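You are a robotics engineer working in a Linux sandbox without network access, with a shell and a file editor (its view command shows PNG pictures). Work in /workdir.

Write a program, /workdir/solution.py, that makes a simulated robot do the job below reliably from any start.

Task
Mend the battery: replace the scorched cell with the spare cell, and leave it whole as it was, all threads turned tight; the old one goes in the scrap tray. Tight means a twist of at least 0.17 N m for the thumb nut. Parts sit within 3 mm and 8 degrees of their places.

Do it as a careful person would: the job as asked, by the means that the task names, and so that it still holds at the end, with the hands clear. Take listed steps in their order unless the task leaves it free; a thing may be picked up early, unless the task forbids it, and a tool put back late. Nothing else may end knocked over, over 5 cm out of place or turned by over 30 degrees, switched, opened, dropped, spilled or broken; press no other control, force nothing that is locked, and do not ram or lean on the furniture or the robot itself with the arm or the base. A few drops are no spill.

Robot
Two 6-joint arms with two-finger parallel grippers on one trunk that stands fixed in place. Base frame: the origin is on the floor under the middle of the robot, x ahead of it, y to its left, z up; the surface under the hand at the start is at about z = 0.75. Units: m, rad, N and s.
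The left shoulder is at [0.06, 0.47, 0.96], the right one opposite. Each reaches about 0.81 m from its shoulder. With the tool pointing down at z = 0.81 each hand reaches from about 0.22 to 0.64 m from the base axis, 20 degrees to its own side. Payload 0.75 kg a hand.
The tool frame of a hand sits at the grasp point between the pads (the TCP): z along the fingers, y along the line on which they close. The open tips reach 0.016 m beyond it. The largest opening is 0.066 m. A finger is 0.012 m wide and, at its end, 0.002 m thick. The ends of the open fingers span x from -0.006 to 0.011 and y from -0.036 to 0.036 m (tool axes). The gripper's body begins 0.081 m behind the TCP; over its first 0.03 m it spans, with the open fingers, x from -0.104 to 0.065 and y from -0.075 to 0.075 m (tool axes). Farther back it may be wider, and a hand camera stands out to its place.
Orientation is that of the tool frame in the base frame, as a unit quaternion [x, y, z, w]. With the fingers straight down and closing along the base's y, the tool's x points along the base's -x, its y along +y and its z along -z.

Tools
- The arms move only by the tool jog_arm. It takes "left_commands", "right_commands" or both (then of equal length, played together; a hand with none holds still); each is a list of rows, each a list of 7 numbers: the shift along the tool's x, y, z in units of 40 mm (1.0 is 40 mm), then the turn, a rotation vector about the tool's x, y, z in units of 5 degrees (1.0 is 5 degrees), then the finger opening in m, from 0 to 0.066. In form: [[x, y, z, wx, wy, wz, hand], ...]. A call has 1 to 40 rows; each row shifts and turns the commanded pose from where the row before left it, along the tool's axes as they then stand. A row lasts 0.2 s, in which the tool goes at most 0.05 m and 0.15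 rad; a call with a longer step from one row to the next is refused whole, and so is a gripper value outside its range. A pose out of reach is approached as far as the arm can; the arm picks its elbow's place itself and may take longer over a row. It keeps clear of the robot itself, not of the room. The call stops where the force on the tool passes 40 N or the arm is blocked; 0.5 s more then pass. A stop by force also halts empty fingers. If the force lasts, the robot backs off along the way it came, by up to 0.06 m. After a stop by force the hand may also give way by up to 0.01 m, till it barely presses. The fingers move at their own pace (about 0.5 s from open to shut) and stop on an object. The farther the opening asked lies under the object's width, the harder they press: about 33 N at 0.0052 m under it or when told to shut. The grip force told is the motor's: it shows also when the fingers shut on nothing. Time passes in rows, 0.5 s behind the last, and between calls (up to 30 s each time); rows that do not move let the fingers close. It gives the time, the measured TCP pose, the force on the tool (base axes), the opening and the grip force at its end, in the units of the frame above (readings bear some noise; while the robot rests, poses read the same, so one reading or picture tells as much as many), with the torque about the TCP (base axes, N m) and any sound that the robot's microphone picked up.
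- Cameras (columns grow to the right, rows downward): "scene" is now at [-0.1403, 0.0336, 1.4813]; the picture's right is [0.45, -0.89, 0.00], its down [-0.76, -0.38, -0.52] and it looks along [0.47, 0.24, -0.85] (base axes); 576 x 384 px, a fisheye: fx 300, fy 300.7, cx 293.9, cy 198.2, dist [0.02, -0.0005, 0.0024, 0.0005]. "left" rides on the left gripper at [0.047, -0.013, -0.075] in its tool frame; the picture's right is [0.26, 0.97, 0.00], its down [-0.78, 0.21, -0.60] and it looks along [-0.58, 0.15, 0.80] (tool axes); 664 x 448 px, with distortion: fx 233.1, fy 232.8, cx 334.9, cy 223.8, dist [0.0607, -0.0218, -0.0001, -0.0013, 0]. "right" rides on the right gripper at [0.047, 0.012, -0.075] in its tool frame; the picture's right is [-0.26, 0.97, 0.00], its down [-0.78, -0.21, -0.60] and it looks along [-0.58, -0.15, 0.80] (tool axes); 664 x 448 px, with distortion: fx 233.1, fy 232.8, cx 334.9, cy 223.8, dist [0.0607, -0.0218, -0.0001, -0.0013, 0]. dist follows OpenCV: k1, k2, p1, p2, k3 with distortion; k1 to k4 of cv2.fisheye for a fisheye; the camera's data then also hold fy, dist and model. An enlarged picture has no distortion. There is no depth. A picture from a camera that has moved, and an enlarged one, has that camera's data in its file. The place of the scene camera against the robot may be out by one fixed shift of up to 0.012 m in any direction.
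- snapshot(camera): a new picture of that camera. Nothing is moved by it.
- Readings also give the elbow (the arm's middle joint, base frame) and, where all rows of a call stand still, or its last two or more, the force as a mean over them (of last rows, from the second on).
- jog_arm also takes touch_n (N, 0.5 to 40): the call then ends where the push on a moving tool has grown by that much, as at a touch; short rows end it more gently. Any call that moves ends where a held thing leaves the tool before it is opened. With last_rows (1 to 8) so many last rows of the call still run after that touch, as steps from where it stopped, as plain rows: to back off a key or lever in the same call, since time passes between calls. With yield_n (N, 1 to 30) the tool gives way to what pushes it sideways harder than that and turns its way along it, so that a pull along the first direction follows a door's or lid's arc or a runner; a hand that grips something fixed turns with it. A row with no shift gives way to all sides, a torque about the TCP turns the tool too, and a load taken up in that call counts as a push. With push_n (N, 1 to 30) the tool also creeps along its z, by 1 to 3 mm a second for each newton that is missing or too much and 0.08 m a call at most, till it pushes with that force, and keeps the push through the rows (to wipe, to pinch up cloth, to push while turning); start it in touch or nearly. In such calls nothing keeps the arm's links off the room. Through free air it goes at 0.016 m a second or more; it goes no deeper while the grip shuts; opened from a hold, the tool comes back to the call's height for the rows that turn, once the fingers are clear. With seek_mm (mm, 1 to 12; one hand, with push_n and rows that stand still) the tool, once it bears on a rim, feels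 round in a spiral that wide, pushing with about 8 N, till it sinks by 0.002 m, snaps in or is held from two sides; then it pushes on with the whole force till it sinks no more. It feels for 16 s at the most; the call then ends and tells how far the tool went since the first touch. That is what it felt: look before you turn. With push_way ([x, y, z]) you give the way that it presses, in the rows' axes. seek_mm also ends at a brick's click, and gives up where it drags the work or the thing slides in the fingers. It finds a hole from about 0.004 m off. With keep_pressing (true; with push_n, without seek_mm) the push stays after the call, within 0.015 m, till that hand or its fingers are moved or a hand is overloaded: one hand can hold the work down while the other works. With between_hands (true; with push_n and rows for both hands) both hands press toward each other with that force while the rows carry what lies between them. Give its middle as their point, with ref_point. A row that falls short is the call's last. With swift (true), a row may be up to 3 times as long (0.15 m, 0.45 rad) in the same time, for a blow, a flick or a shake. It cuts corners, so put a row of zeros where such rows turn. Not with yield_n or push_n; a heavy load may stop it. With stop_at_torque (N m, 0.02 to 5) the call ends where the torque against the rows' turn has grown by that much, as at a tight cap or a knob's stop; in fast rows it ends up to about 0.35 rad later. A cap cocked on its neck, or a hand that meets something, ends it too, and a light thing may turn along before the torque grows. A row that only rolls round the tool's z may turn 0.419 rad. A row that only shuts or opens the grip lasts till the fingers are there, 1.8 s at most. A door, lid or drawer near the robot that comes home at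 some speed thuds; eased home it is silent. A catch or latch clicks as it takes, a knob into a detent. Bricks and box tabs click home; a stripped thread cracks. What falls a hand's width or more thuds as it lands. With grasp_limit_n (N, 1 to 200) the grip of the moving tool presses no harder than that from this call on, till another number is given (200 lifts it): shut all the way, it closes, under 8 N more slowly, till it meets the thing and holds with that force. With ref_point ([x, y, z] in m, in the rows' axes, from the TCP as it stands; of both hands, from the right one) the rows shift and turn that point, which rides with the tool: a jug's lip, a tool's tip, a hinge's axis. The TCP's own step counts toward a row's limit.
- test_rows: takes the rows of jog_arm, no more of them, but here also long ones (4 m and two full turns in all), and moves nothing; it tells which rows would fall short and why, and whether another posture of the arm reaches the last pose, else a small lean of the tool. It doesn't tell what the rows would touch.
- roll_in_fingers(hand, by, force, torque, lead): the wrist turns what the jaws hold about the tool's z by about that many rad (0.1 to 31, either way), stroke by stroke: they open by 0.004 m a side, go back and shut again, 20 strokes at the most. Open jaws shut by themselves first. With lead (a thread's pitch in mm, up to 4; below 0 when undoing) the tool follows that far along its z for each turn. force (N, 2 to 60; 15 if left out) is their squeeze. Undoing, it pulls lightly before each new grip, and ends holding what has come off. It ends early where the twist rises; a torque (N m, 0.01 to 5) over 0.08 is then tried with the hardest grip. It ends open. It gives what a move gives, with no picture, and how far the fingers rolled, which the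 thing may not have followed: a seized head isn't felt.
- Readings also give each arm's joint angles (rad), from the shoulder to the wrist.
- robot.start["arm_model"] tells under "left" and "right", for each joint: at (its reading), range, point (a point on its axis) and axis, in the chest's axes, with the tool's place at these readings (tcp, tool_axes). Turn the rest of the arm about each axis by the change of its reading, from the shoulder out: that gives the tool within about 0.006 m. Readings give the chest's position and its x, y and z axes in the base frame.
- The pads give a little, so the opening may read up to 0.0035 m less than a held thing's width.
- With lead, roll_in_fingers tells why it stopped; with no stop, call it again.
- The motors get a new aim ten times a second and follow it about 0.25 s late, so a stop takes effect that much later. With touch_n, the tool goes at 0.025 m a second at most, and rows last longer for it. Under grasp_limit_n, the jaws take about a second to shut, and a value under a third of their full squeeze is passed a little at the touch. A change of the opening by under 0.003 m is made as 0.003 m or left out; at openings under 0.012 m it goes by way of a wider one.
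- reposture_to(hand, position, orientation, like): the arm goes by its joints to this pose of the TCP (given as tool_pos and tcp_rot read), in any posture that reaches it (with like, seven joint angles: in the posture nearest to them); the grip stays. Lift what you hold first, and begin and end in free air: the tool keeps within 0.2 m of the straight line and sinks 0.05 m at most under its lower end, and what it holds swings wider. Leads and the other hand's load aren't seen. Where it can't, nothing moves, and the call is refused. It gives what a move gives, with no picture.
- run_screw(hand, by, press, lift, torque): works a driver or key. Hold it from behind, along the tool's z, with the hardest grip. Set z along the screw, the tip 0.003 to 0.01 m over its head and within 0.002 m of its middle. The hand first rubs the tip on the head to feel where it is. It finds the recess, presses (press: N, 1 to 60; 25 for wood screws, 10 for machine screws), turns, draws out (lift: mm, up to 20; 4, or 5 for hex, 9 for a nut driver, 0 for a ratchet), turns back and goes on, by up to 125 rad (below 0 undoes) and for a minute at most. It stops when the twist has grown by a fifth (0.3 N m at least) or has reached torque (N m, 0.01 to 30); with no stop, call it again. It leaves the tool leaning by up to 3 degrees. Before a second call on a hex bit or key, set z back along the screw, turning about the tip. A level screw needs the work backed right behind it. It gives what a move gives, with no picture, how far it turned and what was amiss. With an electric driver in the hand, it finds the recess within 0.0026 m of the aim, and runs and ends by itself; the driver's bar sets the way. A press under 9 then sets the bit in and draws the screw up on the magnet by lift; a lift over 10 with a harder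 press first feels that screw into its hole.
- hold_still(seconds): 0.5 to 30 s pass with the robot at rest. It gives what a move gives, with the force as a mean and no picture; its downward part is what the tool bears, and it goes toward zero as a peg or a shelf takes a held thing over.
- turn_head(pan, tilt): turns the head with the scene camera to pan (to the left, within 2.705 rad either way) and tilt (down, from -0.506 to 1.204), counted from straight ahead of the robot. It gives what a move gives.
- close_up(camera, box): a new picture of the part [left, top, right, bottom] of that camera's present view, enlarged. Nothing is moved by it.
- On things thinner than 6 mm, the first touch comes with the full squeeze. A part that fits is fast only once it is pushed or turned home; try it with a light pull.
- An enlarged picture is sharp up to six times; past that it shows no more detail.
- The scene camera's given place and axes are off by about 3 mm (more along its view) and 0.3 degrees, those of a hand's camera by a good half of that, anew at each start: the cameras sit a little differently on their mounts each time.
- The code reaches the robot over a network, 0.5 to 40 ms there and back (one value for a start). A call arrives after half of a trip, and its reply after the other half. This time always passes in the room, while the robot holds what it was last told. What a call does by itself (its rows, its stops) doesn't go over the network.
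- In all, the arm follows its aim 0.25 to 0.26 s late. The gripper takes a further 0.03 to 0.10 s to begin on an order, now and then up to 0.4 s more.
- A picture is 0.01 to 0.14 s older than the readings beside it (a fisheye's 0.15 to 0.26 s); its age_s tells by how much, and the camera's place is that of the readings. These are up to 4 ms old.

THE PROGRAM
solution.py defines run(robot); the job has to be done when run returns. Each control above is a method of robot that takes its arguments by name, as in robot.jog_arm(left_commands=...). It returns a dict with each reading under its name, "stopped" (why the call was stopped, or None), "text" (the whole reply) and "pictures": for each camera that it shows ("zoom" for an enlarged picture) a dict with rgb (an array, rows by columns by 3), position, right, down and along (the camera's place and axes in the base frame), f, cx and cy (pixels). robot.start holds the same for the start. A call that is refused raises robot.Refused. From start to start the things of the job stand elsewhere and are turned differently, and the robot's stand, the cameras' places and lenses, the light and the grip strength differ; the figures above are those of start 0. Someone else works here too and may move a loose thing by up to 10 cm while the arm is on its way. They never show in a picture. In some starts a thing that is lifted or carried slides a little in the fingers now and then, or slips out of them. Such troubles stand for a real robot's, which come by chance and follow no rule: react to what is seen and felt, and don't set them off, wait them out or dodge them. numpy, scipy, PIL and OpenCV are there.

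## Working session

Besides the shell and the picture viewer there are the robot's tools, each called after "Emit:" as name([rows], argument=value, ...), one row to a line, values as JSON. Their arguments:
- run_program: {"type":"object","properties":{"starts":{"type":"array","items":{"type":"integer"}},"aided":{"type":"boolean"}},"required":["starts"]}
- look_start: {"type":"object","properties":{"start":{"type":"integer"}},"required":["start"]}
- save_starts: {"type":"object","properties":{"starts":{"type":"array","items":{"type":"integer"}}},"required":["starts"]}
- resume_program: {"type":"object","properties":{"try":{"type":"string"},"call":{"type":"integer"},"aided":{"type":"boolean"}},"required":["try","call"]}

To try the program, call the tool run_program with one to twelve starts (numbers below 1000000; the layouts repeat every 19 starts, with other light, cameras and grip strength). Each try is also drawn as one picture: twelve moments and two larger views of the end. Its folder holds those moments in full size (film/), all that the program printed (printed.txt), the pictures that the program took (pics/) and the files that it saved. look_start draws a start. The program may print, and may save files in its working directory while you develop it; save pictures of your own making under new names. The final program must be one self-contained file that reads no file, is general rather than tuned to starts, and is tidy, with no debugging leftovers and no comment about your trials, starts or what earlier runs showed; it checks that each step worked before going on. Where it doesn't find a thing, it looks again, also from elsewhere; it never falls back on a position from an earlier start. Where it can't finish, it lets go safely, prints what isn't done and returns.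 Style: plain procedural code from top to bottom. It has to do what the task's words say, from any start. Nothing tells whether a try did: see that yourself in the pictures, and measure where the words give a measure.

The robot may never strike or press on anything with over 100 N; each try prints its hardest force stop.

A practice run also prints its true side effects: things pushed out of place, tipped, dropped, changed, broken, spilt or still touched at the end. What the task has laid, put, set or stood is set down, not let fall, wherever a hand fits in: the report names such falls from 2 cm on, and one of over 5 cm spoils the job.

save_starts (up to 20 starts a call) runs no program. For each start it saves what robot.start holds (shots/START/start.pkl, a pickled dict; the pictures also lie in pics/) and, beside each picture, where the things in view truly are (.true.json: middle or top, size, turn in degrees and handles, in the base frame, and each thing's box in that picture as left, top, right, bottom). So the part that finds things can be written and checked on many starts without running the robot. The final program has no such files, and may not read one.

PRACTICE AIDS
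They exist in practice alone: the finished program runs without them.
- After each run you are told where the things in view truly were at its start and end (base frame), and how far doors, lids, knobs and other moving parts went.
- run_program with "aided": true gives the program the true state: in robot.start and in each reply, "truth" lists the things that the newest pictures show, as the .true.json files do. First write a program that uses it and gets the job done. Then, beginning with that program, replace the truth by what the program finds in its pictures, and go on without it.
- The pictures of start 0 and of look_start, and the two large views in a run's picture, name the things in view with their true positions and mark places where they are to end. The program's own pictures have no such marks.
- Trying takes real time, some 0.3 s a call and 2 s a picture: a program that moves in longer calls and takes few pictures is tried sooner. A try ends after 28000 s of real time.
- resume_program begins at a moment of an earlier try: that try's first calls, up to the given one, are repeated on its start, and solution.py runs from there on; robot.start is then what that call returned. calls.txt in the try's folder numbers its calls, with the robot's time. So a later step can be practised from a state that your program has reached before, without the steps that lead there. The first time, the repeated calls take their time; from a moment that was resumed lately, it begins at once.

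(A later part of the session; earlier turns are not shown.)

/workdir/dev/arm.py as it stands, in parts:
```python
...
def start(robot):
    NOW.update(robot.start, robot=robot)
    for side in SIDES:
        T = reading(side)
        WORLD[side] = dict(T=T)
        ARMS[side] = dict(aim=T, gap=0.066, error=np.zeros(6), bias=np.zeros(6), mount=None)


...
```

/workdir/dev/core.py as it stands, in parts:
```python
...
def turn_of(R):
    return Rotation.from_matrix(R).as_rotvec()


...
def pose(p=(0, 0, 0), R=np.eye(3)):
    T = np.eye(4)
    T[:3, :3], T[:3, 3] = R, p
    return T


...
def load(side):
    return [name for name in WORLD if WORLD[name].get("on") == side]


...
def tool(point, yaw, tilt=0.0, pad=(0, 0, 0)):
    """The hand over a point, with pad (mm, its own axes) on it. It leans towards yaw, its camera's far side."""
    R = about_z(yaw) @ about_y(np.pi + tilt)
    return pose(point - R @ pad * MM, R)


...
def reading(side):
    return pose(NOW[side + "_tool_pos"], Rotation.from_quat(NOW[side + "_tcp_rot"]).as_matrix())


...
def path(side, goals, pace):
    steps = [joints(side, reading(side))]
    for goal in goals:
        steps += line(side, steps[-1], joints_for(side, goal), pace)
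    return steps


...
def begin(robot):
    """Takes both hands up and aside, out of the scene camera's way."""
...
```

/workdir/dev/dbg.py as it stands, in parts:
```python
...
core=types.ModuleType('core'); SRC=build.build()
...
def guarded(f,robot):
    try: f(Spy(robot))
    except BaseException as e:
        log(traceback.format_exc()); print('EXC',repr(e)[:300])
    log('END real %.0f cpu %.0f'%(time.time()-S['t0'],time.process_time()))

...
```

```bash
cd /workdir && cat src/i_handle.py src/j_nuts.py src/k_job.py
```

```text
# ---------------------------------------------------------------- taking and setting down

# For each kind of thing and its seat in the pack: how deep it goes in, how closely it is aimed,
# and how far beside and above the seat it may seem to be once it is down.
FITS = {"nut": A([1, 0.8, 1.3, 2]) * MM, "lid": A([STUD_TOP - POST_TOP, 1, 6, 3]) * MM,
        "cell": A([SLOT_TOP - SLOT_FLOOR, 0.6, 6, 6]) * MM}


def check(side, name, reaches=NEAR, zoom=(), free=None):
    """Measures a thing and the hand anew by the hand's camera, and makes sure that the thing is there."""
    tally = look(side, {name: free or spread(name)}, zoom, reaches)
    if not shown(np.sum([tally[other] for other in riders(name)], 0)):
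        raise Mishap(f"the {name} is not where it was thought to be")
    return tally


def check_all(side, name, reaches):
    """Checks a thing, and that none of the loose things in view has been moved."""
    tally = check(side, name, reaches)
    for other in things():
        found, sought = np.sum([tally[rider] for rider in riders(other)], 0)
        if not WORLD[other]["on"] and sought > 40 and found < 0.3 * sought:
            raise Mishap(f"the {other} has been moved")


def feet(name):
    """The points of a thing that have to meet their places."""
    if WORLD[name]["kind"] == "lid":
        return carry(at(name), A([[0, y, 8] for y in POSTS]) * MM)
    lower = -round(at(name)[2, 2]) * 26 if WORLD[name]["kind"] == "cell" else 0
    return carry(at(name), [[0, 0, lower * MM]])


def reach(side, name, hold):
    """Brings the open fingers round a thing; hold is the hand's pose on it."""
    park(OTHER[side])
    ARMS[side]["gap"] = OPEN
    travel(side, above(at(name) @ hold, 0.04))
    check_all(side, name, FAR)
    ARMS[side]["gap"] = OPENING[WORLD[name]["kind"]]
    for _ in range(3):
        move(side, above(at(name) @ hold, 0.035))
        check(side, name)
        if np.linalg.norm(between(at(side), at(name) @ hold)[:2]) < 0.003:
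            break
    move(side, above(at(name) @ hold, 0.03), at(name) @ hold, pace=0.008)
    check(side, name, CLOSE, [at(name)[:3, 3]])
    settle(side, at(name) @ hold)
    rest(side)


def holding(side, name):
    return ARMS[side]["gap"] == 0 and -0.004 < NOW[side + "_finger_gap"] - WIDTH[WORLD[name]["kind"]] < 0.002


def grasp(side, name):
    grip(side, 0)
    if not holding(side, name):
        raise Mishap(f"the {side} hand did not get hold of the {name}")


def check_held(side, name, reaches=NEAR, zoom=()):
    if not holding(side, name):
        raise Mishap(f"the {name} slipped out")
    check(side, name, reaches, zoom, STILL_IN_HAND if reaches == CLOSE else IN_HAND)


def lift(way, name):
    if WORLD[name]["on"] == "holder":
        WORLD[name]["seat"] = inv(at("holder")) @ at(name)
    WORLD[name].update(on=way[0], way=way)
    middle = (inv(at(way[0])) @ at(name))[1, 3]
    place(name, nudge(at(name), np.r_[-middle * at(way[0])[:3, 1], 0, 0, 0]))
    move(way[0], above(at(way[0]), 0.04), pace=0.008, touching=True)
    check_held(way[0], name, zoom=feet(name))


def set_down(side, name, base, seat):
    """Lowers a held thing till it rests; seat is its pose there, seen from the base."""
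    def hand(height):
        return above(at(base) @ seat, height) @ inv(at(name)) @ at(side)

    def beside():
        return np.linalg.norm((carry(at(base) @ seat @ inv(at(name)), feet(name)) - feet(name))[:, :2], axis=1).max()

    def height():
        return (at(name) - at(base) @ seat)[2, 3]

    kind = WORLD[name]["kind"]
    depth, aim, slack, low = FITS[kind] if base == "holder" else (0, 3 * MM, 6 * MM, 3 * MM)
    WORLD[name]["seat"] = seat if depth else None
    travel(side, hand(depth + 0.02))
    check_held(side, name)
    check_all(side, name, NEAR)
    for _ in range(12):
        for _ in range(3):
            for _ in range(5):
                move(side, hand(depth + 0.004), pace=0.01)
                if beside() < aim and height() > depth + 0.0015:
                    break
            check_held(side, name, CLOSE, feet(name))
            if beside() < 1.3 * aim:
                break
        for level in [*np.arange(depth - 0.005, 0.003, -0.01), -0.002]:
            move(side, hand(level), pace=0.004, touching=True)
            if height() > level + 0.004:
                break
        rest(side, 0.002)
        check_held(side, name, CLOSE, feet(name))
        if height() < low and beside() < slack:
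            return
        if kind == "cell" and abs(height() - depth) < 0.005:
            # It stands on the slot's rim, which tells its distance from the camera better than a picture does.
            ray = feet(name)[0] - camera_pose(NOW[side + " view"])[:3, 3]
            place(name, nudge(at(name), np.r_[ray * (depth - height()) / ray[2], 0, 0, 0]))
        move(side, above(at(side), depth + 0.007 - height()), pace=0.008, touching=True)
    raise Mishap(f"the {name} does not go down into its place")


def release(side, name):
    """Lets go of a thing and makes sure that it stays."""
    seat = inv(at("holder")) @ at(name)
    grip(side, OPENING[WORLD[name]["kind"]])
    move(side, above(at(side), 0.04), pace=0.01)
    check(side, name, zoom=[at(name)[:3, 3]])
    if WORLD[name]["on"]:
        risen = (at(name) - at("holder") @ seat)[2, 3]
        place(name, at("holder") @ seat)
        if risen > 2.5 * MM:
            raise Mishap(f"the {name} is not down in its place")


def bring(name, goals):
    """Takes a thing to one of its goals, from hand to hand by way of the mat where it must.

    It rests there in the end, and the hand that still holds it is given."""
    for _ in range(5):
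        way, hold, base, seat, last = plan(name, goals())
        side = way[0]
        if WORLD[name]["on"] != side:
            reach(side, name, hold)
            grasp(side, name)
            lift(way, name)
        set_down(side, name, base, seat)
        WORLD[name]["on"] = base if base == "holder" else None
        place(name, at(base) @ seat)
        if last:
            return side
        release(side, name)
    raise Mishap(f"the {name} did not get to its place")


# ---------------------------------------------------------------- turning the nuts

THREAD, PITCH = 5.1 * MM, 1 * MM
TIGHT = 0.32  # N m as the wrist reads it: the 0.17 asked for, the wrist's own friction, and a margin
ON_THE_STUD = [3, 3, 3, 2, 2, 0.01]


def sweep(side, name, tilt, first, last, step=0.41, **options):
    """Takes the hand round the nut from one yaw to another. Tells whether it got there."""
    if not tilt:
        return roll(side, last - first, step, **options)
    yaws = np.linspace(first, last, int(abs(last - first) / min(step, 0.12)) + 2)[1:]
    holds = ARMS[side]["gap"] == 0
    # Going round in a cone tends to walk the pack away, so the hand leans back to where the nut belongs.
    back = (NOW["home"] @ inv(at("holder")) @ at(name) - at(name))[:2, 3]
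    T = nudge(at(name), np.r_[holds * np.clip(0.15 * back, -1.5 * MM, 1.5 * MM), 0, 0, 0, 0])
    return move(side, *[nut_hand(T, yaw, tilt) for yaw in yaws], touching=holds, **options)


def on_its_stud(name, height):
    return at("holder") @ in_pack(NUTS[name], COVER_TOP + height / MM)


def off_its_seat(name):
    """How far a nut is beside its stud's axis, and how high over the cover."""
    x, y, z = carry(inv(on_its_stud(name, 0)), at(name)[:3, 3])
    return np.hypot(x, y), z


def take_anew(side, name, tilt, first, last):
    """Lets go of the nut, goes back round it and grips it again."""
    grip(side, OPENING["nut"])
    sweep(side, name, tilt, first, last)
    check(side, name, CLOSE, [at(name)[:3, 3]])
    place(name, on_its_stud(name, off_its_seat(name)[1]))
    T = nut_hand(at(name), last, tilt)
    if tilt or np.abs(between(at(side), T)[:3]).max() > 1.5 * MM:
        settle(side, T, across=1)
        rest(side)
    grasp(side, name)


def comes_off(side, name):
    """Draws lightly at the held nut. Tells whether it leaves the stud."""
    start, was = at(side), at(name)
    move(side, above(start, 0.006), pace=0.004, touching=True)
    place(name, at(side) @ inv(start) @ was)
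    check(side, name, NEAR, [at(name)[:3, 3]], ON_THE_STUD)
    if off_its_seat(name)[1] > THREAD + 2.5 * MM:
        return True
    move(side, start, touching=True)
    place(name, was)
    return False


def unscrew(name):
    """Turns a nut off its thread and lifts it."""
    side, tilt, low, high = turning_room(name, at(name))
    rise = (high - low) / (2 * np.pi) * PITCH
    reach(side, name, inv(at(name)) @ nut_hand(at(name), low, tilt))
    grasp(side, name)
    for risen in np.arange(off_its_seat(name)[1] + rise, 2 * THREAD, rise):
        sweep(side, name, tilt, low, high)
        place(name, on_its_stud(name, min(off_its_seat(name)[1] + rise, THREAD)))
        if tilt or risen > THREAD - PITCH:
            check(side, name, NEAR, [at(name)[:3, 3]], ON_THE_STUD)
            if (risen > THREAD + 0.4 * PITCH or off_its_seat(name)[0] > 1.5 * MM) and comes_off(side, name):
                return lift((side, tilt), name)
            place(name, on_its_stud(name, min(off_its_seat(name)[1], THREAD)))
        take_anew(side, name, tilt, high, low)
    raise Mishap(f"the {name} does not come off")


def twist(side, tilt):
    """The torque with which the hand tightens."""
    return -(NOW[side + "_wrist_torque"] @ reading(side)[:3, 2]) / np.cos(tilt)


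def yaw_of(side, near):
    """The hand's yaw, within half a turn of near."""
    return near + heading(about_z(-near) @ np.cross(at(side)[:3, 1], UP))


def tighten(side, name):
    """Turns a nut that the hand holds on its stud down and tight."""
    _, tilt, low, high = turning_room(name, at(name))
    yaw = yaw_of(side, (low + high) / 2)
    for _ in range(int(2 * THREAD / PITCH * 2 * np.pi / (high - low))):
        height, fall = off_its_seat(name)[1], (yaw - low) / (2 * np.pi) * PITCH
        step = 0.41 if height - fall > 1.2 * PITCH else 0.14
        free = sweep(side, name, tilt, yaw, low, step, stop_at_torque=0.13)
        yaw = low if free else yaw_of(side, (low + high) / 2)
        place(name, on_its_stud(name, max(height - fall, 0)))
        while not free and yaw > low and twist(side, tilt) < TIGHT:
            sweep(side, name, tilt, yaw, yaw - 5 * DEG)
            yaw -= 5 * DEG
        if twist(side, tilt) > TIGHT:
            break
        if height > THREAD - 0.5 * PITCH:
            check(side, name, NEAR, [at(name)[:3, 3]], ON_THE_STUD)
            if off_its_seat(name)[0] > 1.5 * MM:
                lift((side, tilt), name)
                raise Mishap(f"the {name} did not take the thread")
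            place(name, on_its_stud(name, off_its_seat(name)[1]))
        take_anew(side, name, tilt, yaw, high)
        yaw = high
    tight = twist(side, tilt) > TIGHT
    place(name, on_its_stud(name, 0))
    release(side, name)
    if not tight:
        raise Mishap(f"the {name} did not get tight")


# ---------------------------------------------------------------- the job

def put_aside(name):
    if WORLD[name]["on"]:
        release(bring(name, lambda: aside(name)), name)


def keep_room_for_the_lid():
    seat = plan("board", aside("board"))[3]
    WORLD["room for the lid"] = dict(T=at("mat") @ seat, solid=[prism("any", 25, 105, 0, 10)])


def take_off(nut):
    if WORLD[nut]["on"] == "holder":
        unscrew(nut)
    put_aside(nut)


def take_off_the_lid():
    WORLD.pop("room for the lid", None)
    put_aside("board")


def greenness(view, name):
    """How green the side of a cell in the pack is that faces the camera."""
    middle = at(name)[:3, 3]
    facing = heading(camera_pose(view)[:3, 3] - middle)
    X = [middle + about_z(facing + a) @ [CELL_RADIUS * MM, 0, z * MM] for a in (-0.5, 0, 0.5) for z in range(4, 22, 2)]
    rgb = cv2.remap(view["rgb"], np.float32([project(view, A(X))]), None, cv2.INTER_LINEAR)[0]
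    return np.median((rgb[:, 1] - rgb[:, 0]) / (rgb.sum(1) + 30))


def find_scorched():
    """Names the cell that is not green like the others."""
    for view in outlooks():
        view = close_up(view["node"], at("holder")[:3, 3] + 0.05 * UP, 0.11)
        (least, name), (next_least, _) = sorted((greenness(view, name), name) for name in CELLS)[:2]
        if next_least > 0.08 and least < 0.3 * next_least:
            WORLD["scorched cell"] = dict(WORLD.pop(name), shape=cell_shape(scorched=True))
            NOW["slot"] = CELLS.index(name)
            return
    raise RuntimeError("no cell looks scorched")


def in_the_tray():
    return [("tray", lying(carry(at("tray"), [x, 0, 0]), heading(at("tray")[:3, 0]) + way * DEG), 10 * abs(x))
            for x in (-0.015, 0, 0.015) for way in (-25, 0, 25, 155, 180, 205)]


def scrap_the_old_cell():
    name = "scorched cell"
    if WORLD[name]["on"] or surface(at(name)[:3, 3]) != surface(at("tray")[:3, 3]) or abs(at(name)[2, 2]) > 0.5:
        release(bring(name, in_the_tray), name)


def put_in_the_spare():
    name = "spare cell"
    release(bring(name, lambda: [("holder", at("holder") @ in_slot(NOW["slot"]), 0)]), name)


def put_on_the_lid():
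    release(bring("board", lambda: [("holder", at("holder") @ in_pack(0, POST_TOP), 0)]), "board")


def put_on(nut):
    if WORLD[nut]["on"] == "holder":
        side, tilt, _, high = turning_room(nut, at(nut))
        reach(side, nut, inv(at(nut)) @ nut_hand(at(nut), high, tilt))
        grasp(side, nut)
    else:
        side = bring(nut, lambda: [("holder", on_its_stud(nut, THREAD), 0)])
    tighten(side, nut)


def take_hands_clear():
    for side in SIDES:
        for name in load(side):
            put_aside(name)
        park(side)


STEPS = [("find a place for the lid", keep_room_for_the_lid, [])]
STEPS += [(f"take off the {nut}", take_off, [nut]) for nut in NUTS]
STEPS += [("take off the lid", take_off_the_lid, []), ("find the scorched cell", find_scorched, []),
          ("lay the scorched cell in the tray", scrap_the_old_cell, []), ("put in the spare cell", put_in_the_spare, []),
          ("put the lid on", put_on_the_lid, [])]
STEPS += [(f"put on and tighten the {nut}", put_on, [nut]) for nut in reversed(NUTS)]


def recover():
    """Opens the hands that carry nothing, and looks where the things are now."""
    for side in SIDES:
        for name in load(side):
            if not holding(side, name):
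                lose(name)
        if ARMS[side]["gap"] == 0 and not load(side):
            grip(side, min(NOW[side + "_finger_gap"] + 0.015, OPEN))
    survey()


def persist(step, arguments):
    """Does a step, and after a mishap takes it up again from where the things are then."""
    for attempt in range(6):
        try:
            if attempt:
                recover()
            return step(*arguments)
        except Mishap as mishap:
            print(f"Trouble: {mishap}.")
    raise RuntimeError("it went wrong too often")


def run(robot):
    to_do = list(STEPS)
    begin(robot)
    try:
        find_all()
        while to_do:
            persist(*to_do[0][1:])
            to_do.pop(0)
    except (RuntimeError, Mishap, robot.Refused) as reason:
        print(f"Gave up, as {reason}. Not done: {'; '.join(step[0] for step in to_do)}.")
    try:
        persist(take_hands_clear, [])
    except (RuntimeError, robot.Refused) as reason:
        print(f"The hands are not clear, as {reason}.")
```

```bash
cd /workdir && cat dev/dbg.py dev/sol_job.py dev/build.py dev/dry.py dev/lg.sh dev/ov.py dev/refit.py; ls dev runs
```

```text
"""Development wrapper: logging, overlays, truth comparison, checkpoints."""
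import os, sys, pickle, time, traceback
import numpy as np, cv2
sys.path.insert(0,'/workdir/dev')
import build, types
core=types.ModuleType('core'); SRC=build.build()
open('core_used.py','w').write(SRC) if 'runs' in os.getcwd() else None
exec(compile(SRC,'core_used.py','exec'),core.__dict__)
globals().update({k:v for k,v in core.__dict__.items() if not k.startswith('__')})
np.set_printoptions(precision=1,suppress=True,linewidth=220)
U=np.repeat([MM,DEG],3)
S=dict(calls=0,pic=0,depth=0,truth={},out=None,t0=time.time())
def log(*a):
    if S['out'] is None: S['out']=open('out.txt','a')
    print('%4d %6.1f'%(S['calls'],NOW.get('time',0))+'  '*S['depth'],*a,file=S['out'],flush=True)
class Spy:
    def __init__(s,r): s.r=r; s.start=r.start; s.Refused=r.Refused
    def __getattr__(s,n):
        f=getattr(s.r,n)
        def g(**k):
            r=f(**k); S['calls']+=1
            for t in r.get('truth') or []: S['truth'][t['name']+('' if t['name'] not in('thumb nut','lithium cell') else str(round(t['centre'][1],2)))]=t
            if r.get('truth'): S['last_truth']=r['truth']
            if 'seek_mm' in k: log('SEEK',r['text'][:420].replace('\n',' / '))
            if r.get('stopped'): log('STOPPED',n,r['stopped'])
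            snd=[l for l in r['text'].split('\n') if 'sound' in l.lower() or 'heard' in l.lower()]
            if snd: log('SOUND',snd)
            return r
        return g
def overlay(view,scale=1):
    im=cv2.resize(np.clip(view['rgb'],0,255).astype(np.uint8),None,fx=scale,fy=scale,interpolation=cv2.INTER_CUBIC)
    if 'lines' not in view: return im
    l=view['lines']; u=l['u']+(l['miss']*l['grain'])[:,None]*l['n']
    for p,f,m in zip(u,l['found'],l['miss']):
        c=(0,255,0) if f and abs(m)<1.2 else (255,160,0) if f else (255,0,255)
        cv2.circle(im,tuple(np.round(((p+0.5)*scale-0.5)*16).astype(int).tolist()),12,c,-1,cv2.LINE_AA,4)
    return im
def poses(): return {k:dict({j:x for j,x in v.items() if j not in('shape','T')},T=v['T'].copy(),on=v.get('on'),kind=v.get('kind'),col=v['shape'][0]['colour'] if v.get('shape') else None) for k,v in WORLD.items()}
def keep(views,tag=''):
    os.makedirs('ov',exist_ok=True); n=S['pic']; S['pic']+=1
    for i,v in enumerate(views):
        cv2.imwrite('ov/%03d_%d.jpg'%(n,i),overlay(v)[...,::-1],[cv2.IMWRITE_JPEG_QUALITY,88])
    vs=[dict({k:x for k,x in v.items() if k not in('lines','free')},rgb=cv2.imencode('.png',np.clip(v['rgb']+0.5,0,255).astype(np.uint8))[1]) for v in views]
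    pickle.dump(dict(views=vs,world=poses(),before=S.get('before'),tag=tag,now={k:v for k,v in NOW.items() if k.startswith(('left_','right_'))},truth=S.get('last_truth')),open('ov/%03d.pkl'%n,'wb'))
    return n
def wrap(name,before=None,after=None):
    f=getattr(core,name)
    def g(*a,**k):
        ctx=before(*a,**k) if before else None
        S['depth']+=1
        try: r=f(*a,**k)
        finally: S['depth']-=1
        if after: after(r,ctx,*a,**k)
        return r
    setattr(core,name,g); globals()[name]=g
def desc(T):
    z=T[:3,2]; return '(%.1f %.1f %.1f | z-axis az %.0f pol %.1f, x az %.1f)'%(*(T[:3,3]/MM),heading(z)/DEG,np.arccos(np.clip(z[2],-1,1))/DEG,heading(T[:3,0])/DEG)
def hdesc(side,T):
    return '(%.1f %.1f %.1f yaw %.0f lean %.0f q %s)'%(*(T[:3,3]/MM),heading(np.cross(T[:3,1],UP))/DEG,np.arcsin(np.clip(T[2,0],-1,1))/DEG,np.round(joints_for(side,T)/DEG).astype(int))
def short(n): return n.replace('nut on the ','N').replace(' post','').replace(' cell','')
def fit_after(r,ctx,views,*a,**k): S['views']=views
wrap('fit',None,fit_after)
def look_before(side,*a,**k):
    S['before']=poses(); return S['before']
def rel(W,n): return inv(W[W[n]['on']]['T'])@W[n]['T'] if W[n]['on'] else W[n]['T']
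def look_after(r,ctx,side,free=None,*a,**k):
    n=keep(S['views'],side); W=poses()
    D={m:between(rel(ctx,m),rel(W,m))/U for m in things()}
    ch=' '.join('%s%s'%(short(m),np.round(d,1)) for m,d in D.items() if np.abs(d).max()>0.5)
    log('look#%d'%n,side,'d',np.round(between(ctx[side]['T'],at(side))/U,1),ch,'|',' '.join('%s %d/%d'%(short(m),*c) for m,c in r.items() if c[1]>3))
wrap('look',look_before,look_after)
def bg_after(r,ctx,views,name,*a,**k):
    c=core.fit(views,riders(name),{name:[1e-3]*6},(3,)) if r else {}
    log('guess#%d'%keep(views,name),name,r,desc(at(name)),' '.join('%s %d/%d'%(short(m),*x) for m,x in c.items()))
wrap('best_guess',None,bg_after)
def state(side):
    return 'F %s Tz %.2f gap %.1f'%(A(NOW[side+'_contact_force']),A(NOW[side+'_wrist_torque'])@reading(side)[:3,2],NOW[side+'_finger_gap']/MM)
wrap('move',None,lambda r,c,side,*g,**k: log('move',side,len(g),'miss',between(g[-1],at(side))/U,state(side),k or ''))
wrap('travel',lambda side,g:log('travel',side,hdesc(side,g)))
wrap('grip',None,lambda r,c,side,gap: log('grip',side,gap,state(side)))
wrap('plan',lambda *a:time.process_time(),lambda r,c,name,goals: log('PLAN',name,len(goals),r[0][0],'from',hdesc(r[0][0],at(name)@r[1]),'to',r[2],hdesc(r[0][0],at(r[2])@r[3]@r[1]),r[4],'cpu %.1f'%(time.process_time()-c)))
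def checkpoint(tag):
    st=dict(world=poses(),kinds={k:(v.get('kind'),v['shape'][0]['colour'] if v.get('shape') else None) for k,v in WORLD.items()},arms=ARMS,calls=S['calls'],
            now={k:v for k,v in NOW.items() if k not in('robot','pictures','text','truth')})
    pickle.dump(st,open('cp_%s.pkl'%tag,'wb')); log('CHECKPOINT',tag,'calls',S['calls'])
def restore(path,robot=None):
    st=pickle.load(open(path,'rb')); ARMS.update(st['arms']); NOW.update(st['now']); S['calls']=st['calls']
    set_world(st['world'],st['kinds'])
    if robot: NOW['robot']=robot; note(robot.start)
def set_world(W,kinds=None):
    WORLD.clear()
    for k,v in W.items():
        WORLD[k]=dict(v); kind,col=kinds[k] if kinds else (v['kind'],v['col']) if 'kind' in v else ({'board':'lid'}.get(k,'nut' if 'nut' in k else 'cell' if 'cell' in k else k if k in('mat','holder','cover','tray') else None),'green')
        if kind: WORLD[k].update(kind=kind,shape=core.cell_shape(col in('black','brown')) if kind=='cell' else getattr(core,{'lid':'BOARD'}.get(kind,kind.upper())))
        if k=='surroundings': WORLD[k]['solid']=core.SURROUNDINGS
def load_views(path):
    d=pickle.load(open(path,'rb'))
    for v in d['views']:
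        v.setdefault('close',d['tag'] in SIDES); v['rgb']=cv2.imdecode(v['rgb'],1).astype(np.float32)
        if v['node']!='scene': v['free']=beside_fingers(v,d['now'][v['node']+'_finger_gap'])
    return d
def guarded(f,robot):
    try: f(Spy(robot))
    except BaseException as e:
        log(traceback.format_exc()); print('EXC',repr(e)[:300])
    log('END real %.0f cpu %.0f'%(time.time()-S['t0'],time.process_time()))

def residuals(views,acc):
    """mean outward miss in mm per owner, piece, edge class"""
    first={}; n=0
    for name in things(): first[name]=n; n+=len(WORLD[name]['shape'])
    for v in views:
        l=v['lines']; eye=camera_pose(v)[:3,3]
        for i in np.flatnonzero(l['found']):
            name=l['owner'][i]; k=l['own'][i]-first[name]; pc=WORLD[name]['shape'][k]; p=l['local'][i]; R=at(name)[:3,:3]
            X=carry(at(name),p); sc=np.linalg.norm(project(v,X+1e-4*l['across'][i])-project(v,X))/1e-4
            ac=l['across'][i]@R; d=p-pc['middle']; sg=np.sign(ac@d)
            m=-sg*l['miss'][i]*l['grain'][i]/sc/MM
            cls='s' if abs((l['along'][i]@R)[2])>0.5 else 't' if d[2]>0 else 'b'
            if pc['r']<pc['half'][:2].max()-1e-6 and cls!='s': j=np.argmax(np.abs(d[:2])-pc['half'][:2]); cls+='xy'[j]+('+' if d[j]>0 else '-')
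            acc.setdefault((WORLD[name]['kind'],k,cls,COLOURS[l['before'][i] if sg>0 else l['after'][i]]+'/'+COLOURS[l['after'][i] if sg>0 else l['before'][i]]),[]).append((m,sg*ac[2],sc*MM))
def show_residuals(acc,kinds=None,least=8):
    for k in sorted(acc):
        a=A(acc[k])
        if len(a)>=least and (not kinds or k[0] in kinds): print(*k,'n',len(a),'out %.2f iqr %.2f zshare %.2f px/mm %.1f'%(np.median(a[:,0]),np.subtract(*np.percentile(a[:,0],[75,25])),a[:,1].mean(),a[:,2].mean()))
wrap('sweep',None,lambda r,c,side,name,tilt,a,b,*x,**k: log('sweep %.0f %.0f -> %.0f'%(tilt/DEG,a/DEG,b/DEG),'miss',between(core.nut_hand(at(name),b,tilt),at(side))/U,state(side),'h %.1f'%(core.off_its_seat(name)[1]/MM),'pack',desc(at('holder')),k or ''))
wrap('turning_room',None,lambda r,c,name,T: log('ROOM',name,r[0],A(r[1:])/DEG))
for _n in ('reach','lift','set_down','release','unscrew','tighten','comes_off'): wrap(_n,lambda *a,_n=_n,**k: log(_n.upper(),*[x for x in a if isinstance(x,str)]))
def _persist(f):
    def g(step,args):
        log('STEP',step.__name__,*args); r=f(step,args); checkpoint(step.__name__+''.join('_'+short(a) for a in args)); return r
    return g
core.persist=_persist(core.persist)
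core.print=lambda *a:(log('PRINT',*a),print(*a))
wrap('recover',lambda:log('RECOVER'))
def resume(robot,path,first):
    restore(path,None); NOW['robot']=robot
    for h in SIDES: ARMS[h].setdefault('offsets',np.zeros(6)); ARMS[h].setdefault('seen',{})
    NOW.setdefault('home',at('holder')); note(robot.start)
    core.begin=lambda r:None; core.find_all=lambda:None
    core.STEPS[:]=core.STEPS[first:]
def _count_recover():
    S['recovers']=S.get('recovers',0)+1
    if S['recovers']>S.get('max_recover',99): raise SystemExit('too many recoveries')
wrap('recover',_count_recover)
wrap('find_all',None,lambda r,c: checkpoint('found'))
import sys; sys.path.insert(0,'/workdir/dev')
from dbg import *
def job(robot):
    S['max_recover']=8
    core.run(robot)
def run(robot): guarded(job,robot)
import glob
def build():
    return ''.join(open(f).read() for f in sorted(glob.glob('/workdir/src/*.py'))).rstrip()+'\n'
if __name__=='__main__':
    open('/workdir/dev/core.py','w').write(build())
# dry run of the job's logic from a 'found' checkpoint: ideal arms, no pictures
import sys; sys.path.insert(0,'/workdir/dev')
from dbg import *
import dbg
class Fake:
    def __init__(s):
        s.T={h:reading(h) for h in SIDES}; s.gap={h:OPEN for h in SIDES}; s.t=0; s.turn={}
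    def reply(s,stopped=None,tq=0):
        r=dict(stopped=stopped,time=s.t,text='')
        for h in SIDES:
            r.update({h+'_tool_pos':s.T[h][:3,3].copy(),h+'_tcp_rot':Rotation.from_matrix(s.T[h][:3,:3]).as_quat(),h+'_finger_gap':s.gap[h],h+'_contact_force':np.zeros(3),h+'_wrist_torque':-tq*s.T[h][:3,2]})
        return r
    def near(s,h): return min((n for n in things() if WORLD[n]['kind'] in WIDTH),key=lambda n:np.linalg.norm(at(n)[:3,3]-at(h)[:3,3]))
    def jog_arm(s,left_commands=None,right_commands=None,stop_at_torque=None,**k):
        h='left' if left_commands else 'right'; tq=0; s.t+=0.5
        for r in left_commands or right_commands:
            r=A(r); assert np.linalg.norm(r[:3])*0.04<0.0501 and (np.linalg.norm(r[3:6])*5*DEG<0.1501 or abs(r[3])+abs(r[4])==0),r
            T0=s.T[h]; s.T[h]=T0@pose(r[:3]*0.04,turn(r[3:6]*5*DEG)); s.t+=0.2
            n=s.near(h); s.gap[h]=r[6] or WIDTH[WORLD[n]['kind']]-0.001
            if r[6]==0 and n in NUTS and WORLD[n]['on']=='holder':
                s.turn[n]=min(s.turn.get(n,0)+between(T0,s.T[h])[5],5.1*2*np.pi); tq=max(0,-s.turn[n]/DEG*0.011)
                if stop_at_torque and tq>stop_at_torque: return s.reply('torque',tq)
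        return s.reply(None,tq)
def dry(path,job,quiet=True):
    restore(path); dbg.keep=lambda *a:0
    for h in SIDES:
        ARMS[h].update(aim=reading(h),error=np.zeros(6),bias=np.zeros(6),offsets=np.zeros(6),seen={})
    fake=Fake(); NOW['robot']=Spy.__new__(Spy); NOW['robot'].r=fake; core.lag=lambda *a:0; core.note(fake.reply())
    core.look=lambda side,*a,**k:{n:(100,100) for n in things()}
    def ov():
        for side in SIDES: core.park(side)
    core.overview=ov; core.survey=ov; NOW.setdefault('home',at('holder'))
    def fs(): ov(); WORLD['scorched cell']=dict(WORLD.pop(CELLS[2]),shape=core.cell_shape(True)); NOW['slot']=2
    core.find_scorched=fs
    job(); return fake.t
if __name__=='__main__':
    class F:
        def write(s,t):
            s.b=getattr(s,'b','')+t
            if s.b.endswith('\n'):
                if any(k in s.b for k in sys.argv[2].split(',')): print(' '.join(s.b.replace('nut on the ','N').replace(' post','').split())[:200])
                s.b=''
        def flush(s): pass
    dbg.S['out']=F()
    def job():
        core.keep_room_for_the_lid()
        for n in NUTS: core.take_off(n)
        core.take_off_the_lid()
        core.find_scorched(); core.scrap_the_old_cell(); core.put_in_the_spare()
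        core.put_on_the_lid()
        for n in reversed(NUTS): core.put_on(n)
    print('time',dry(sys.argv[1],job),'calls',S['calls'],'cpu',time.process_time())
#!/bin/bash
# lg.sh run [width]
sed -e 's/nut on the /N/g; s/ post//g; s/  */ /g; s/^ //; s/\[ /[/g; s/ \]/]/g; s/| z-axis az [-0-9]* pol/pol/g' /workdir/runs/$1/out.txt | cut -c1-${2:-250}
import sys,glob,cv2; sys.path.insert(0,'/workdir/dev'); import lib
# usage: ov.py run cols w n[_i] ...
run,cols,w=sys.argv[1],int(sys.argv[2]),int(sys.argv[3]); F=[]
for a in sys.argv[4:]:
    r=run
    if ':' in a: r,a=a.split(':')
    n,_,i=a.partition('_'); F+=sorted(glob.glob('/workdir/runs/%s/ov/%03d_%s.jpg'%(r,int(n),i or '*')))
lib.montage([cv2.imread(f)[...,::-1] for f in F],cols,'/workdir/pics/m.png',size=(w,int(w*448/664)),labels=[f.split('/')[-3][4:]+' '+f.split('/')[-1][:-4] for f in F])
# refit.py run n ... : redo the fit of saved looks (from the pose before the look), print tallies, write overlay montage
import sys; sys.path.insert(0,'/workdir/dev')
from dbg import *
import dbg, lib
dbg.S['out']=sys.stdout
def refit(d,reaches=NEAR,start='before',kick=None):
    set_world(d[start]); side=d['tag']
    if kick: kick()
    V=d['views']
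    roots=[family(n)[-1] for n in edge_points(V[0],things())['owner']]
    fr={side:HAND_SPREAD,**{n:spread(n) for n in things() if n!='mat' and roots.count(n)>40}}
    for m in load(side): fr[m]=spread(m)
    t=core.fit(V[:1],things(),fr,reaches)
    if len(V)>1: t=core.fit(V,things(),fr,(6,3,3))
    return t
def get(run,n): return load_views('/workdir/runs/%s/ov/%03d.pkl'%(run,n))
if __name__=='__main__':
    run=sys.argv[1]; ims=[]; L=[]
    for a in sys.argv[2:]:
        r=run
        if ':' in a: r,a=a.split(':')
        d=get(r,int(a)); t=refit(d); side=d['tag']
        print(r,a,' '.join('%s %d/%d'%(short(m),*c) for m,c in t.items() if c[1]>3),*[desc(inv(at(side))@at(m)) for m in load(side)])
        for v in d['views']: ims.append(overlay(v)); L.append(r[4:]+' '+a)
    lib.montage(ims,3,'/workdir/pics/m.png',size=(660,445),labels=L)
dev:
__pycache__
arm.py
build.py
core.py
crop.py
dbg.py
dims.py
dry.py
errfit.py
ex.py
fing.py
fr.py
lg.sh
lib.py
ov.py
q.py
refit.py
rel.py
res.py
sol_job.py
t1.py
t2.py
t3.py
t4.py
vis.py

runs:
002_start1
003_start1
004_start1
005_start1
005_start3
006_start1
007_start1
008_start1
009_start1
010_start1
010_start3
010_start5
011_start1
011_start3
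012_start1
012_start2
012_start3
012_start4
013_start0
013_start13
013_start17
013_start9
014_start1
014_start12
014_start6
014_start7
015_start1
015_start10
015_start17
016_start1
016_start10
016_start14
016_start17
016_start4
016_start8
017_start1
017_start17
018_start17
019_start14
020_start14
021_start14
022_start19
022_start21
022_start22
022_start24
022_start25
022_start26
022_start27
022_start28
022_start31
022_start32
022_start34
022_start37
```

```bash
cd /workdir && ls runs/022_start28 | head -30; bash dev/lg.sh 022_start28 200 | grep -n "move" | awk '{ if ($0 ~ /miss \[[^]]*[0-9][0-9]\.[0-9]/) print }' | head -8; echo; bash dev/lg.sh 022_start31 200 | grep -n "move" | awk '{ if ($0 ~ /miss \[[^]]*[0-9][0-9]\.[0-9]/) print }' | head -8; head -c 600 runs/022_start28/calls.txt
```

```text
calls.txt
core_used.py
cp_find_scorched.pkl
cp_found.pkl
cp_keep_room_for_the_lid.pkl
cp_scrap_the_old_cell.pkl
cp_take_hands_clear.pkl
cp_take_off_Nblack.pkl
cp_take_off_Nred.pkl
cp_take_off_the_lid.pkl
film
film.png
out.txt
ov
pics
printed.txt
solution.py
281:281 355.8 move right 2 miss [2.3 0.2 38.5 -0.4 -0. 1.2] F [-1.9 -9.7 11.] Tz -0.56 gap 33.0 {'pace': 0.008}
284:285 358.9 move right 1 miss [2.8 1.6 39.8 -0. -0.3 1.2] F [-0.6 -1.6 11.] Tz -0.33 gap 33.0 {'pace': 0.01}
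285:286 360.2 move right 1 miss [3.6 3.7 41.1 0.3 -0.5 1.7] F [-0.5 -5.9 7.5] Tz -0.25 gap 33.0 {'pace': 0.01}
286:287 361.8 move right 1 miss [3.5 3.6 40.6 -0.1 -0.6 2.4] F [1.2 2.8 12.7] Tz -0.43 gap 33.0 {'pace': 0.01}
287:288 363.3 move right 1 miss [3.2 4. 41.3 -0.1 -0.9 2.7] F [0.9 1. 11.4] Tz -0.48 gap 33.0 {'pace': 0.01}
288:289 364.8 move right 1 miss [3. 3.8 41.6 -0.2 -0.8 2.7] F [-1. -15.7 8.9] Tz -0.54 gap 33.0 {'pace': 0.01}
294:293 376.5 move right 5 miss [39.5 18.4 51.7 -1.7 -0.5 -1.8] F [1.8 1.3 -3.3] Tz -0.04 gap 15.0 
310:306 380.9 move right 5 miss [36.7 19.3 53.3 -0.6 -0.7 -1.1] F [5.9 4.4 5.5] Tz 0.08 gap 15.0 

241:246 300.4 move left 5 miss [1.5 16.6 11.3 5.2 0.6 -1.5] F [-1.2 13.5 7.4] Tz 0.12 gap 66.0 
243:248 301.5 move left 1 miss [-1.6 18. 16.8 4.1 0.6 -2.5] F [-0.2 10.6 6.5] Tz 0.10 gap 33.0 
245:250 302.7 move left 1 miss [-1.7 17.6 17.1 3.9 0.4 -3.6] F [-0.5 10.3 7.] Tz 0.11 gap 33.0 
247:252 303.7 move left 1 miss [-2.3 17.6 17.3 3.9 0.4 -3.9] F [-0.6 11.4 7.7] Tz 0.10 gap 33.0 
249:254 305.4 move left 2 miss [-3.4 24.7 50.8 5.1 1. -4.6] F [-0.5 13.4 6.7] Tz 0.15 gap 33.0 {'pace': 0.008}
251:257 307.8 move left 1 miss [-3.9 26.9 52. 5. 0.5 -3.9] F [-0.4 13.2 8.6] Tz 0.16 gap 33.0 {'pace': 0.01}
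252:258 309.8 move left 1 miss [-3.9 28.9 51.9 5.2 0.6 -3.6] F [-0.6 12.3 6.5] Tz 0.13 gap 33.0 {'pace': 0.01}
253:259 311.7 move left 1 miss [-4. 29.3 52.1 5. 0.6 -3.] F [-0.2 12.5 5.9] Tz 0.06 gap 33.0 {'pace': 0.01}
1 3.0 s jog_arm
2 6.1 s jog_arm
3 7.3 s turn_head
4 7.3 s snapshot
5 7.5 s snapshot
6 7.5 s close_up
7 8.0 s close_up
8 12.2 s jog_arm
9 12.2 s snapshot
10 16.4 s jog_arm
11 20.9 s jog_arm
12 21.0 s snapshot
13 26.8 s jog_arm
14 33.5 s jog_arm
15 33.5 s snapshot
16 34.8 s jog_arm
17 34.8 s snapshot
18 37.0 s jog_arm
19 37.0 s snapshot
20 37.2 s close_up
21 38.3 s jog_arm
22 39.2 s jog_arm
23 40.2 s jog_arm
24 41.1 s jog_arm
25 44.6 s jog_arm
26 45.6 s jog_arm
27 49.1 s jog_arm
28 49.1 s snapshot
29 49.3 s close_up
30 50.5 s jog_arm
31 54.0 s jog_arm
32 54.9 s jog_arm
33 58.4 s jog_arm
34 58.5 
```

```bash
cd /workdir && bash dev/lg.sh 022_start28 220 | sed -n '268,284p'; echo; bash dev/lg.sh 022_start31 220 | sed -n '236,250p'; python3 - <<'E'
import pickle,json
d=pickle.load(open('/workdir/shots/0/start.pkl','rb'))
print(d.keys()); print(json.dumps(d['arm_model'],default=lambda x:x.tolist())[:1800])
E
```

```text
273 332.4 move left 1 miss [-0.5 -0.3 -0. -0.2 -0.3 -0.] F [1.9 -0.6 -5.6] Tz -0.01 gap 33.0 {'pace': 0.01}
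275 332.4 look#72 left d [2.1 2.1 0.4 -0.1 2. -0.4] Nred[-0.9 4.5 0. -0. -0. -0.1] tray[1.1 2. 0. -0. 0. -0.3] scorched[4.5 1.4 0.1 0.2 0.6 -0.1] | mat 81/82 Nred 48/52 tray 64/64 scorched 129/147
275 332.4 CHECKPOINT scrap_the_old_cell calls 275
275 332.4 STEP put_in_the_spare
275 332.4 PLAN spare cell 1 right from (240.2 74.9 767.3 yaw -178 lean 30 q [81 65 54 -32 59 -85]) to mat (325.3 -7.7 812.8 yaw -15 lean -59 q [78 62 66 -60 74 123]) False cpu 8.4
275 332.4 REACH right spare cell
275 332.4 travel left (256.6 332.3 1090.0 yaw -35 lean -0 q [-40 -10 94 5 94 -6])
276 345.2 move left 5 miss [0.4 1.6 -4.2 -0.1 0.5 -0.1] F [1. -0.7 -5.6] Tz 0.01 gap 33.0 
276 345.2 travel right (240.2 74.9 807.3 yaw -178 lean 30 q [81 61 54 -31 63 -87])
277 353.6 move right 5 miss [0.6 -0.7 0.7 -0.2 -0.6 0.4] F [0.6 2.7 2.1] Tz 0.05 gap 65.9 
278 353.6 look#73 right d [1.3 -1.4 -1.9 -0.8 1.2 0.1] spare[1.3 -1.5 0.6 -0.1 -0.4 -0.3] scorched[1.2 1.7 -0.5 1. -0.1 -1.1] | mat 108/110 board 17/17 cover 37/39 spare 130/139 scorched 43/50
279 354.8 move right 1 miss [2.3 0.1 2.9 -0.5 -0.3 0.9] F [1.1 3.8 10.4] Tz -0.35 gap 33.0 
280 354.8 look#74 right d [-0.2 -0.3 -0. -0. 0. -0.1] scorched[0.6 1.6 -0.7 0.9 -0. 0.9] | mat 114/117 board 56/56 cover 46/51 spare 127/139 scorched 47/55
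281 355.8 move right 2 miss [2.3 0.2 38.5 -0.4 -0. 1.2] F [-1.9 -9.7 11.] Tz -0.56 gap 33.0 {'pace': 0.008}
283 355.8 look#75 right d [-0.1 0.2 -0.4 0.1 -0.2 0.1] spare[0. -0. -0.1 -0.2 -0.5 -0.] scorched[0.8 2. -1.1 1.1 -0. 1.6] | mat 113/116 board 54/54 cover 48/50 spare 183/196 scorched 43/47
284 357.4 move right 1 miss [2.8 2.1 40. -0. -0.2 1.2] F [-1.8 -13.4 8.6] Tz -0.37 gap 33.0 {'pace': 0.01}
285 358.9 move right 1 miss [2.8 1.6 39.8 -0. -0.3 1.2] F [-0.6 -1.6 11.] Tz -0.33 gap 33.0 {'pace': 0.01}

244 289.7 PLAN scorched cell 18 left from (274.5 -97.5 811.0 yaw -15 lean -70 q [-88 70 58 87 63 -122]) to tray (333.2 215.7 773.4 yaw -58 lean 20 q [-47 48 86 7 66 11]) True cpu 0.2
244 289.7 REACH left scorched cell
244 289.7 travel right (256.6 -332.3 1090.0 yaw 35 lean -0 q [33 -12 96 2 95 -1])
245 295.2 move right 5 miss [-1.9 -0.1 -1.2 0.5 0.4 0.4] F [5.4 3.6 2.7] Tz -0.02 gap 32.8 
245 295.2 travel left (274.5 -97.5 851.0 yaw -15 lean -70 q [-88 65 60 85 64 -119])
246 300.4 move left 5 miss [1.5 16.6 11.3 5.2 0.6 -1.5] F [-1.2 13.5 7.4] Tz 0.12 gap 66.0 
247 300.4 look#64 left d [-1.6 0.6 0.5 -0.8 -0. -0.5] holder[0.6 -0.8 0. 0. 0. -0.1] spare[2.6 -2. -0. -0.2 -0.5 0.6] scorched[1.6 -0.9 0. -0. 0. 0.5] | mat 29/29 holder 530/559 first 68/83 second 53/54 fourth 49/54 cove
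248 301.5 move left 1 miss [-1.6 18. 16.8 4.1 0.6 -2.5] F [-0.2 10.6 6.5] Tz 0.10 gap 33.0 
249 301.5 look#65 left d [0. -0.5 0.1 0. -0. 0.1] spare[1.4 0.5 0. 0.1 1.2 -0.1] scorched[-0. -0.1 -0. -0. 0. 1.3] | mat 26/28 holder 525/564 first 67/83 second 52/54 fourth 49/54 cover 19/19 spare 102/121 scorched 39/51
250 302.7 move left 1 miss [-1.7 17.6 17.1 3.9 0.4 -3.6] F [-0.5 10.3 7.] Tz 0.11 gap 33.0 
251 302.7 look#66 left d [0. -0.3 0.1 -0. 0.1 -0.1] spare[1.1 0.4 -0.3 0. -0.3 -0.5] scorched[0.6 -0.3 -0. -0. 0. 0.1] | mat 26/27 holder 530/563 first 66/83 second 51/54 fourth 48/54 cover 19/20 spare 104/121 scorched 4
252 303.7 move left 1 miss [-2.3 17.6 17.3 3.9 0.4 -3.9] F [-0.6 11.4 7.7] Tz 0.10 gap 33.0 
253 303.7 look#67 left d [0.1 0.1 0.1 0. -0.1 0.1] | mat 26/26 holder 522/557 first 68/83 second 53/54 fourth 49/54 cover 19/20 spare 105/121 scorched 36/51
254 305.4 move left 2 miss [-3.4 24.7 50.8 5.1 1. -4.6] F [-0.5 13.4 6.7] Tz 0.15 gap 33.0 {'pace': 0.008}
256 305.4 look#68 left d [-0.2 1.1 0.1 0. 0.1 0.1] holder[-0.1 1.4 0. -0. 0. -0.1] spare[4.1 3.7 -0.9 -0.3 -0.2 -0.4] scorched[-0.6 1.7 -0. 0. -0. 0.1] | mat 31/33 holder 820/883 first 71/100 second 72/85 fourth 101/108 
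dict_keys(['stopped', 'text', 'time', 'left_tool_pos', 'left_tcp_rot', 'left_contact_force', 'left_wrist_torque', 'left_finger_gap', 'left_grip_force', 'left_joint angles', 'left_elbow', 'right_tool_pos', 'right_tcp_rot', 'right_contact_force', 'right_wrist_torque', 'right_finger_gap', 'right_grip_force', 'right_joint angles', 'right_elbow', 'chest position', 'chest axes', 'head pan, tilt', 'pictures', 'arm_model'])
{"left": {"at": [1.04929, 0.23702, 0.0, 1.24285, 0.00017, 1.67621, 1.04755], "range": [[-3.05433, 3.05433], [-1.81514, 1.22173], [0.0, 0.0], [0.03491, 3.10669], [-3.05433, 3.05433], [-1.8326, 2.19911], [-3.05433, 3.05433]], "point": [[0.06, 0.47, -0.048], [0.06, 0.47, 0.0], [0.06, 0.47, 0.0], [0.1239, 0.3587, 0.2776], [0.2232, 0.186, 0.2958], [0.2728, 0.0997, 0.3048], [0.272, 0.101, 0.2001]], "axis": [[0.0, 0.0, -1.0], [0.8671, 0.4982, 0.0], [0.0, 0.0, 0.0], [0.8671, 0.4982, 0.0], [-0.4961, 0.8635, -0.0908], [0.8671, 0.4982, -0.0001], [0.0074, -0.0126, 0.9999]], "slides": [false, false, false, false, false, false, false], "tcp": [0.2714, 0.1022, 0.1051], "tool_axes": [[-1.0, 0.0009, 0.0066], [0.001, 0.9999, 0.0126], [-0.0066, 0.0126, -0.9999]]}, "right": {"at": [1.04388, 0.19495, 0.0, 1.22505, 0.00087, 1.73346, 1.04318], "range": [[-3.05433, 3.05433], [-1.81514, 1.22173], [0.0, 0.0], [0.03491, 3.10669], [-3.05433, 3.05433], [-1.8326, 2.19911], [-3.05433, 3.05433]], "point": [[0.06, -0.47, -0.0481], [0.06, -0.47, 0.0], [0.06, -0.47, 0.0], [0.1186, -0.3693, 0.2828], [0.218, -0.1984, 0.3128], [0.2677, -0.1129, 0.3279], [0.267, -0.1139, 0.2231]], "axis": [[0.0, 0.0, 1.0], [-0.8644, 0.5029, 0.0], [0.0, 0.0, 0.0], [-0.8644, 0.5029, 0.0], [0.4971, 0.8546, 0.1502], [-0.8644, 0.5027, 0.0009], [-0.0067, -0.0097, -0.9999]], "slides": [false, false, false, false, false,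 false, false], "tcp": [0.2665, -0.1149, 0.1281], "tool_axes": [[-1.0, -0.0001, 0.0059], [-0.0001, 1.0, -0.0097], [-0.0059, -0.0097, -0.9999]]}}
```

```bash
cd /workdir && ls runs/022_start28/film; cat > dev/probe1.py <<'E'
import sys; sys.path.insert(0,'/workdir/dev')
from dbg import *
def rows(side,T):
    T0=reading(side)
    up=pose([*T[:2,3],1.0],T[:3,:3])
    out=[]
    for a,b in ((T0,up),(up,T)):
        d=inv(a)@b
        out.append([*map(float,d[:3,3]/0.04),*map(float,turn_of(d[:3,:3])/(5*DEG)),0.033])
    return out
def job(robot):
    core.begin(robot)
    for side,p,yaw,tilt in [('right',(0.24,0.075,0.767),-178,30),('right',(0.24,0.075,0.81),-178,30),('right',(0.24,0.075,0.83),-178,30),('left',(0.2745,-0.0975,0.811),-15,-70),('left',(0.2745,-0.0975,0.87),-15,-70),('right',(0.1,0.0,0.8),0,0),('right',(0.0,0.0,0.9),0,0)]:
        T=tool(A(p),yaw*DEG,tilt*DEG)
        try:
            r=robot.test_rows(**{side+'_commands':rows(side,T)})
            print(side,p,yaw,tilt,[k for k in r if not k.startswith(('left_','right_'))],r['text'][:600])
        except robot.Refused as e: print('refused',e)
def run(robot): guarded(job,robot)
E
cp dev/probe1.py solution.py
```

```text
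00_0s.png
01_16s.png
02_45s.png
03_71s.png
04_98s.png
05_126s.png
06_172s.png
07_219s.png
08_264s.png
09_327s.png
10_381s.png
11_423s.png
```

Emit:
run_program(starts=[28])

```text
start 28: the program ran to its end; ended at 6 s after 9 calls; force stops 0; side effects: none; picture: runs/023_start28/film.png
truly, at the start (base frame, m): spare cell middle [0.265, 0.065, 0.759], turned 91.0 degrees; contact board middle [0.4, -0.06, 0.842], turned -90.0 degrees; pack cover middle [0.4, -0.06, 0.837], turned -90.0 degrees; thumb nut middle [0.4, 0.028, 0.848], turned -90.0 degrees; thumb nut middle [0.4, -0.148, 0.848], turned -90.0 degrees; scrap top [0.366, 0.267, 0.754], turned -91.0 degrees; battery pack holder middle [0.4, -0.06, 0.801], turned -90.0 degrees; scrap tray middle [0.366, 0.267, 0.764], turned -91.0 degrees; repair board middle [0.38, -0.03, 0.76], turned -90.0 degrees; barrel power plug middle [0.57, 0.097, 0.761], turned -124.0 degrees; barrel power jack middle [0.596, 0.079, 0.76], turned -124.0 degrees; table tennis ball middle [0.637, -0.13, 0.816], turned -90.0 degrees; taped wire joint middle [0.591, 0.046, 0.755], turned -104.0 degrees; motor power cord middle [0.563, 0.292, 0.758]; red spare wire middle [0.63, 0.084, 0.759]; orange extension wire middle [0.634, 0.083, 0.76]
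truly, at the end (base frame, m): spare cell middle [0.265, 0.065, 0.759], turned 91.0 degrees; lithium cell middle [0.4, -0.117, 0.798], turned -90.0 degrees; contact board middle [0.4, -0.06, 0.842], turned -90.0 degrees; pack cover middle [0.4, -0.06, 0.837], turned -90.0 degrees; thumb nut middle [0.4, 0.028, 0.848], turned -90.0 degrees; thumb nut middle [0.4, -0.148, 0.848], turned -90.0 degrees; scrap top [0.366, 0.267, 0.754], turned -91.0 degrees; battery pack leaflet middle [0.376, -0.497, 0.883], turned -94.0 degrees; scrap tray middle [0.366, 0.267, 0.764], turned -91.0 degrees; battery pack holder middle [0.4, -0.06, 0.801], turned -90.0 degrees
right (0.24, 0.075, 0.767) -178 30 ['stopped', 'text', 'right hand would fall short', 'pictures'] right hand would fall short: row 2 (row 2: the arm would meet the robot's body; short by 0.027 m and 0.0 rad; no clear posture reaches the last pose from here; it does with the tool turned by [-0.017, 0.262, 0.0] rad about the base axes)
right (0.24, 0.075, 0.81) -178 30 ['stopped', 'text', 'every row is in reach', 'pictures'] every row is in reach
right (0.24, 0.075, 0.83) -178 30 ['stopped', 'text', 'every row is in reach', 'pictures'] every row is in reach
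left (0.2745, -0.0975, 0.811) -15 -70 ['stopped', 'text', 'left hand would fall short', 'pictures'] left hand would fall short: row 2 (row 2: the arm would meet the robot's body; short by 0.049 m and 0.0 rad; no clear posture reaches the last pose from here; it does with the tool turned by [0.14, 0.506, 0.0] rad about the base axes)
left (0.2745, -0.0975, 0.87) -15 -70 ['stopped', 'text', 'every row is in reach', 'pictures'] every row is in reach
right (0.1, 0.0, 0.8) 0 0 ['stopped', 'text', 'right hand would fall short', 'pictures'] right hand would fall short: row 2 (row 2: the arm would meet the robot's body; short by 0.046 m and 0.0 rad; no clear posture reaches the last pose from here)
right (0.0, 0.0, 0.9) 0 0 ['stopped', 'text', 'every row is in reach', 'pictures'] every row is in reach
```

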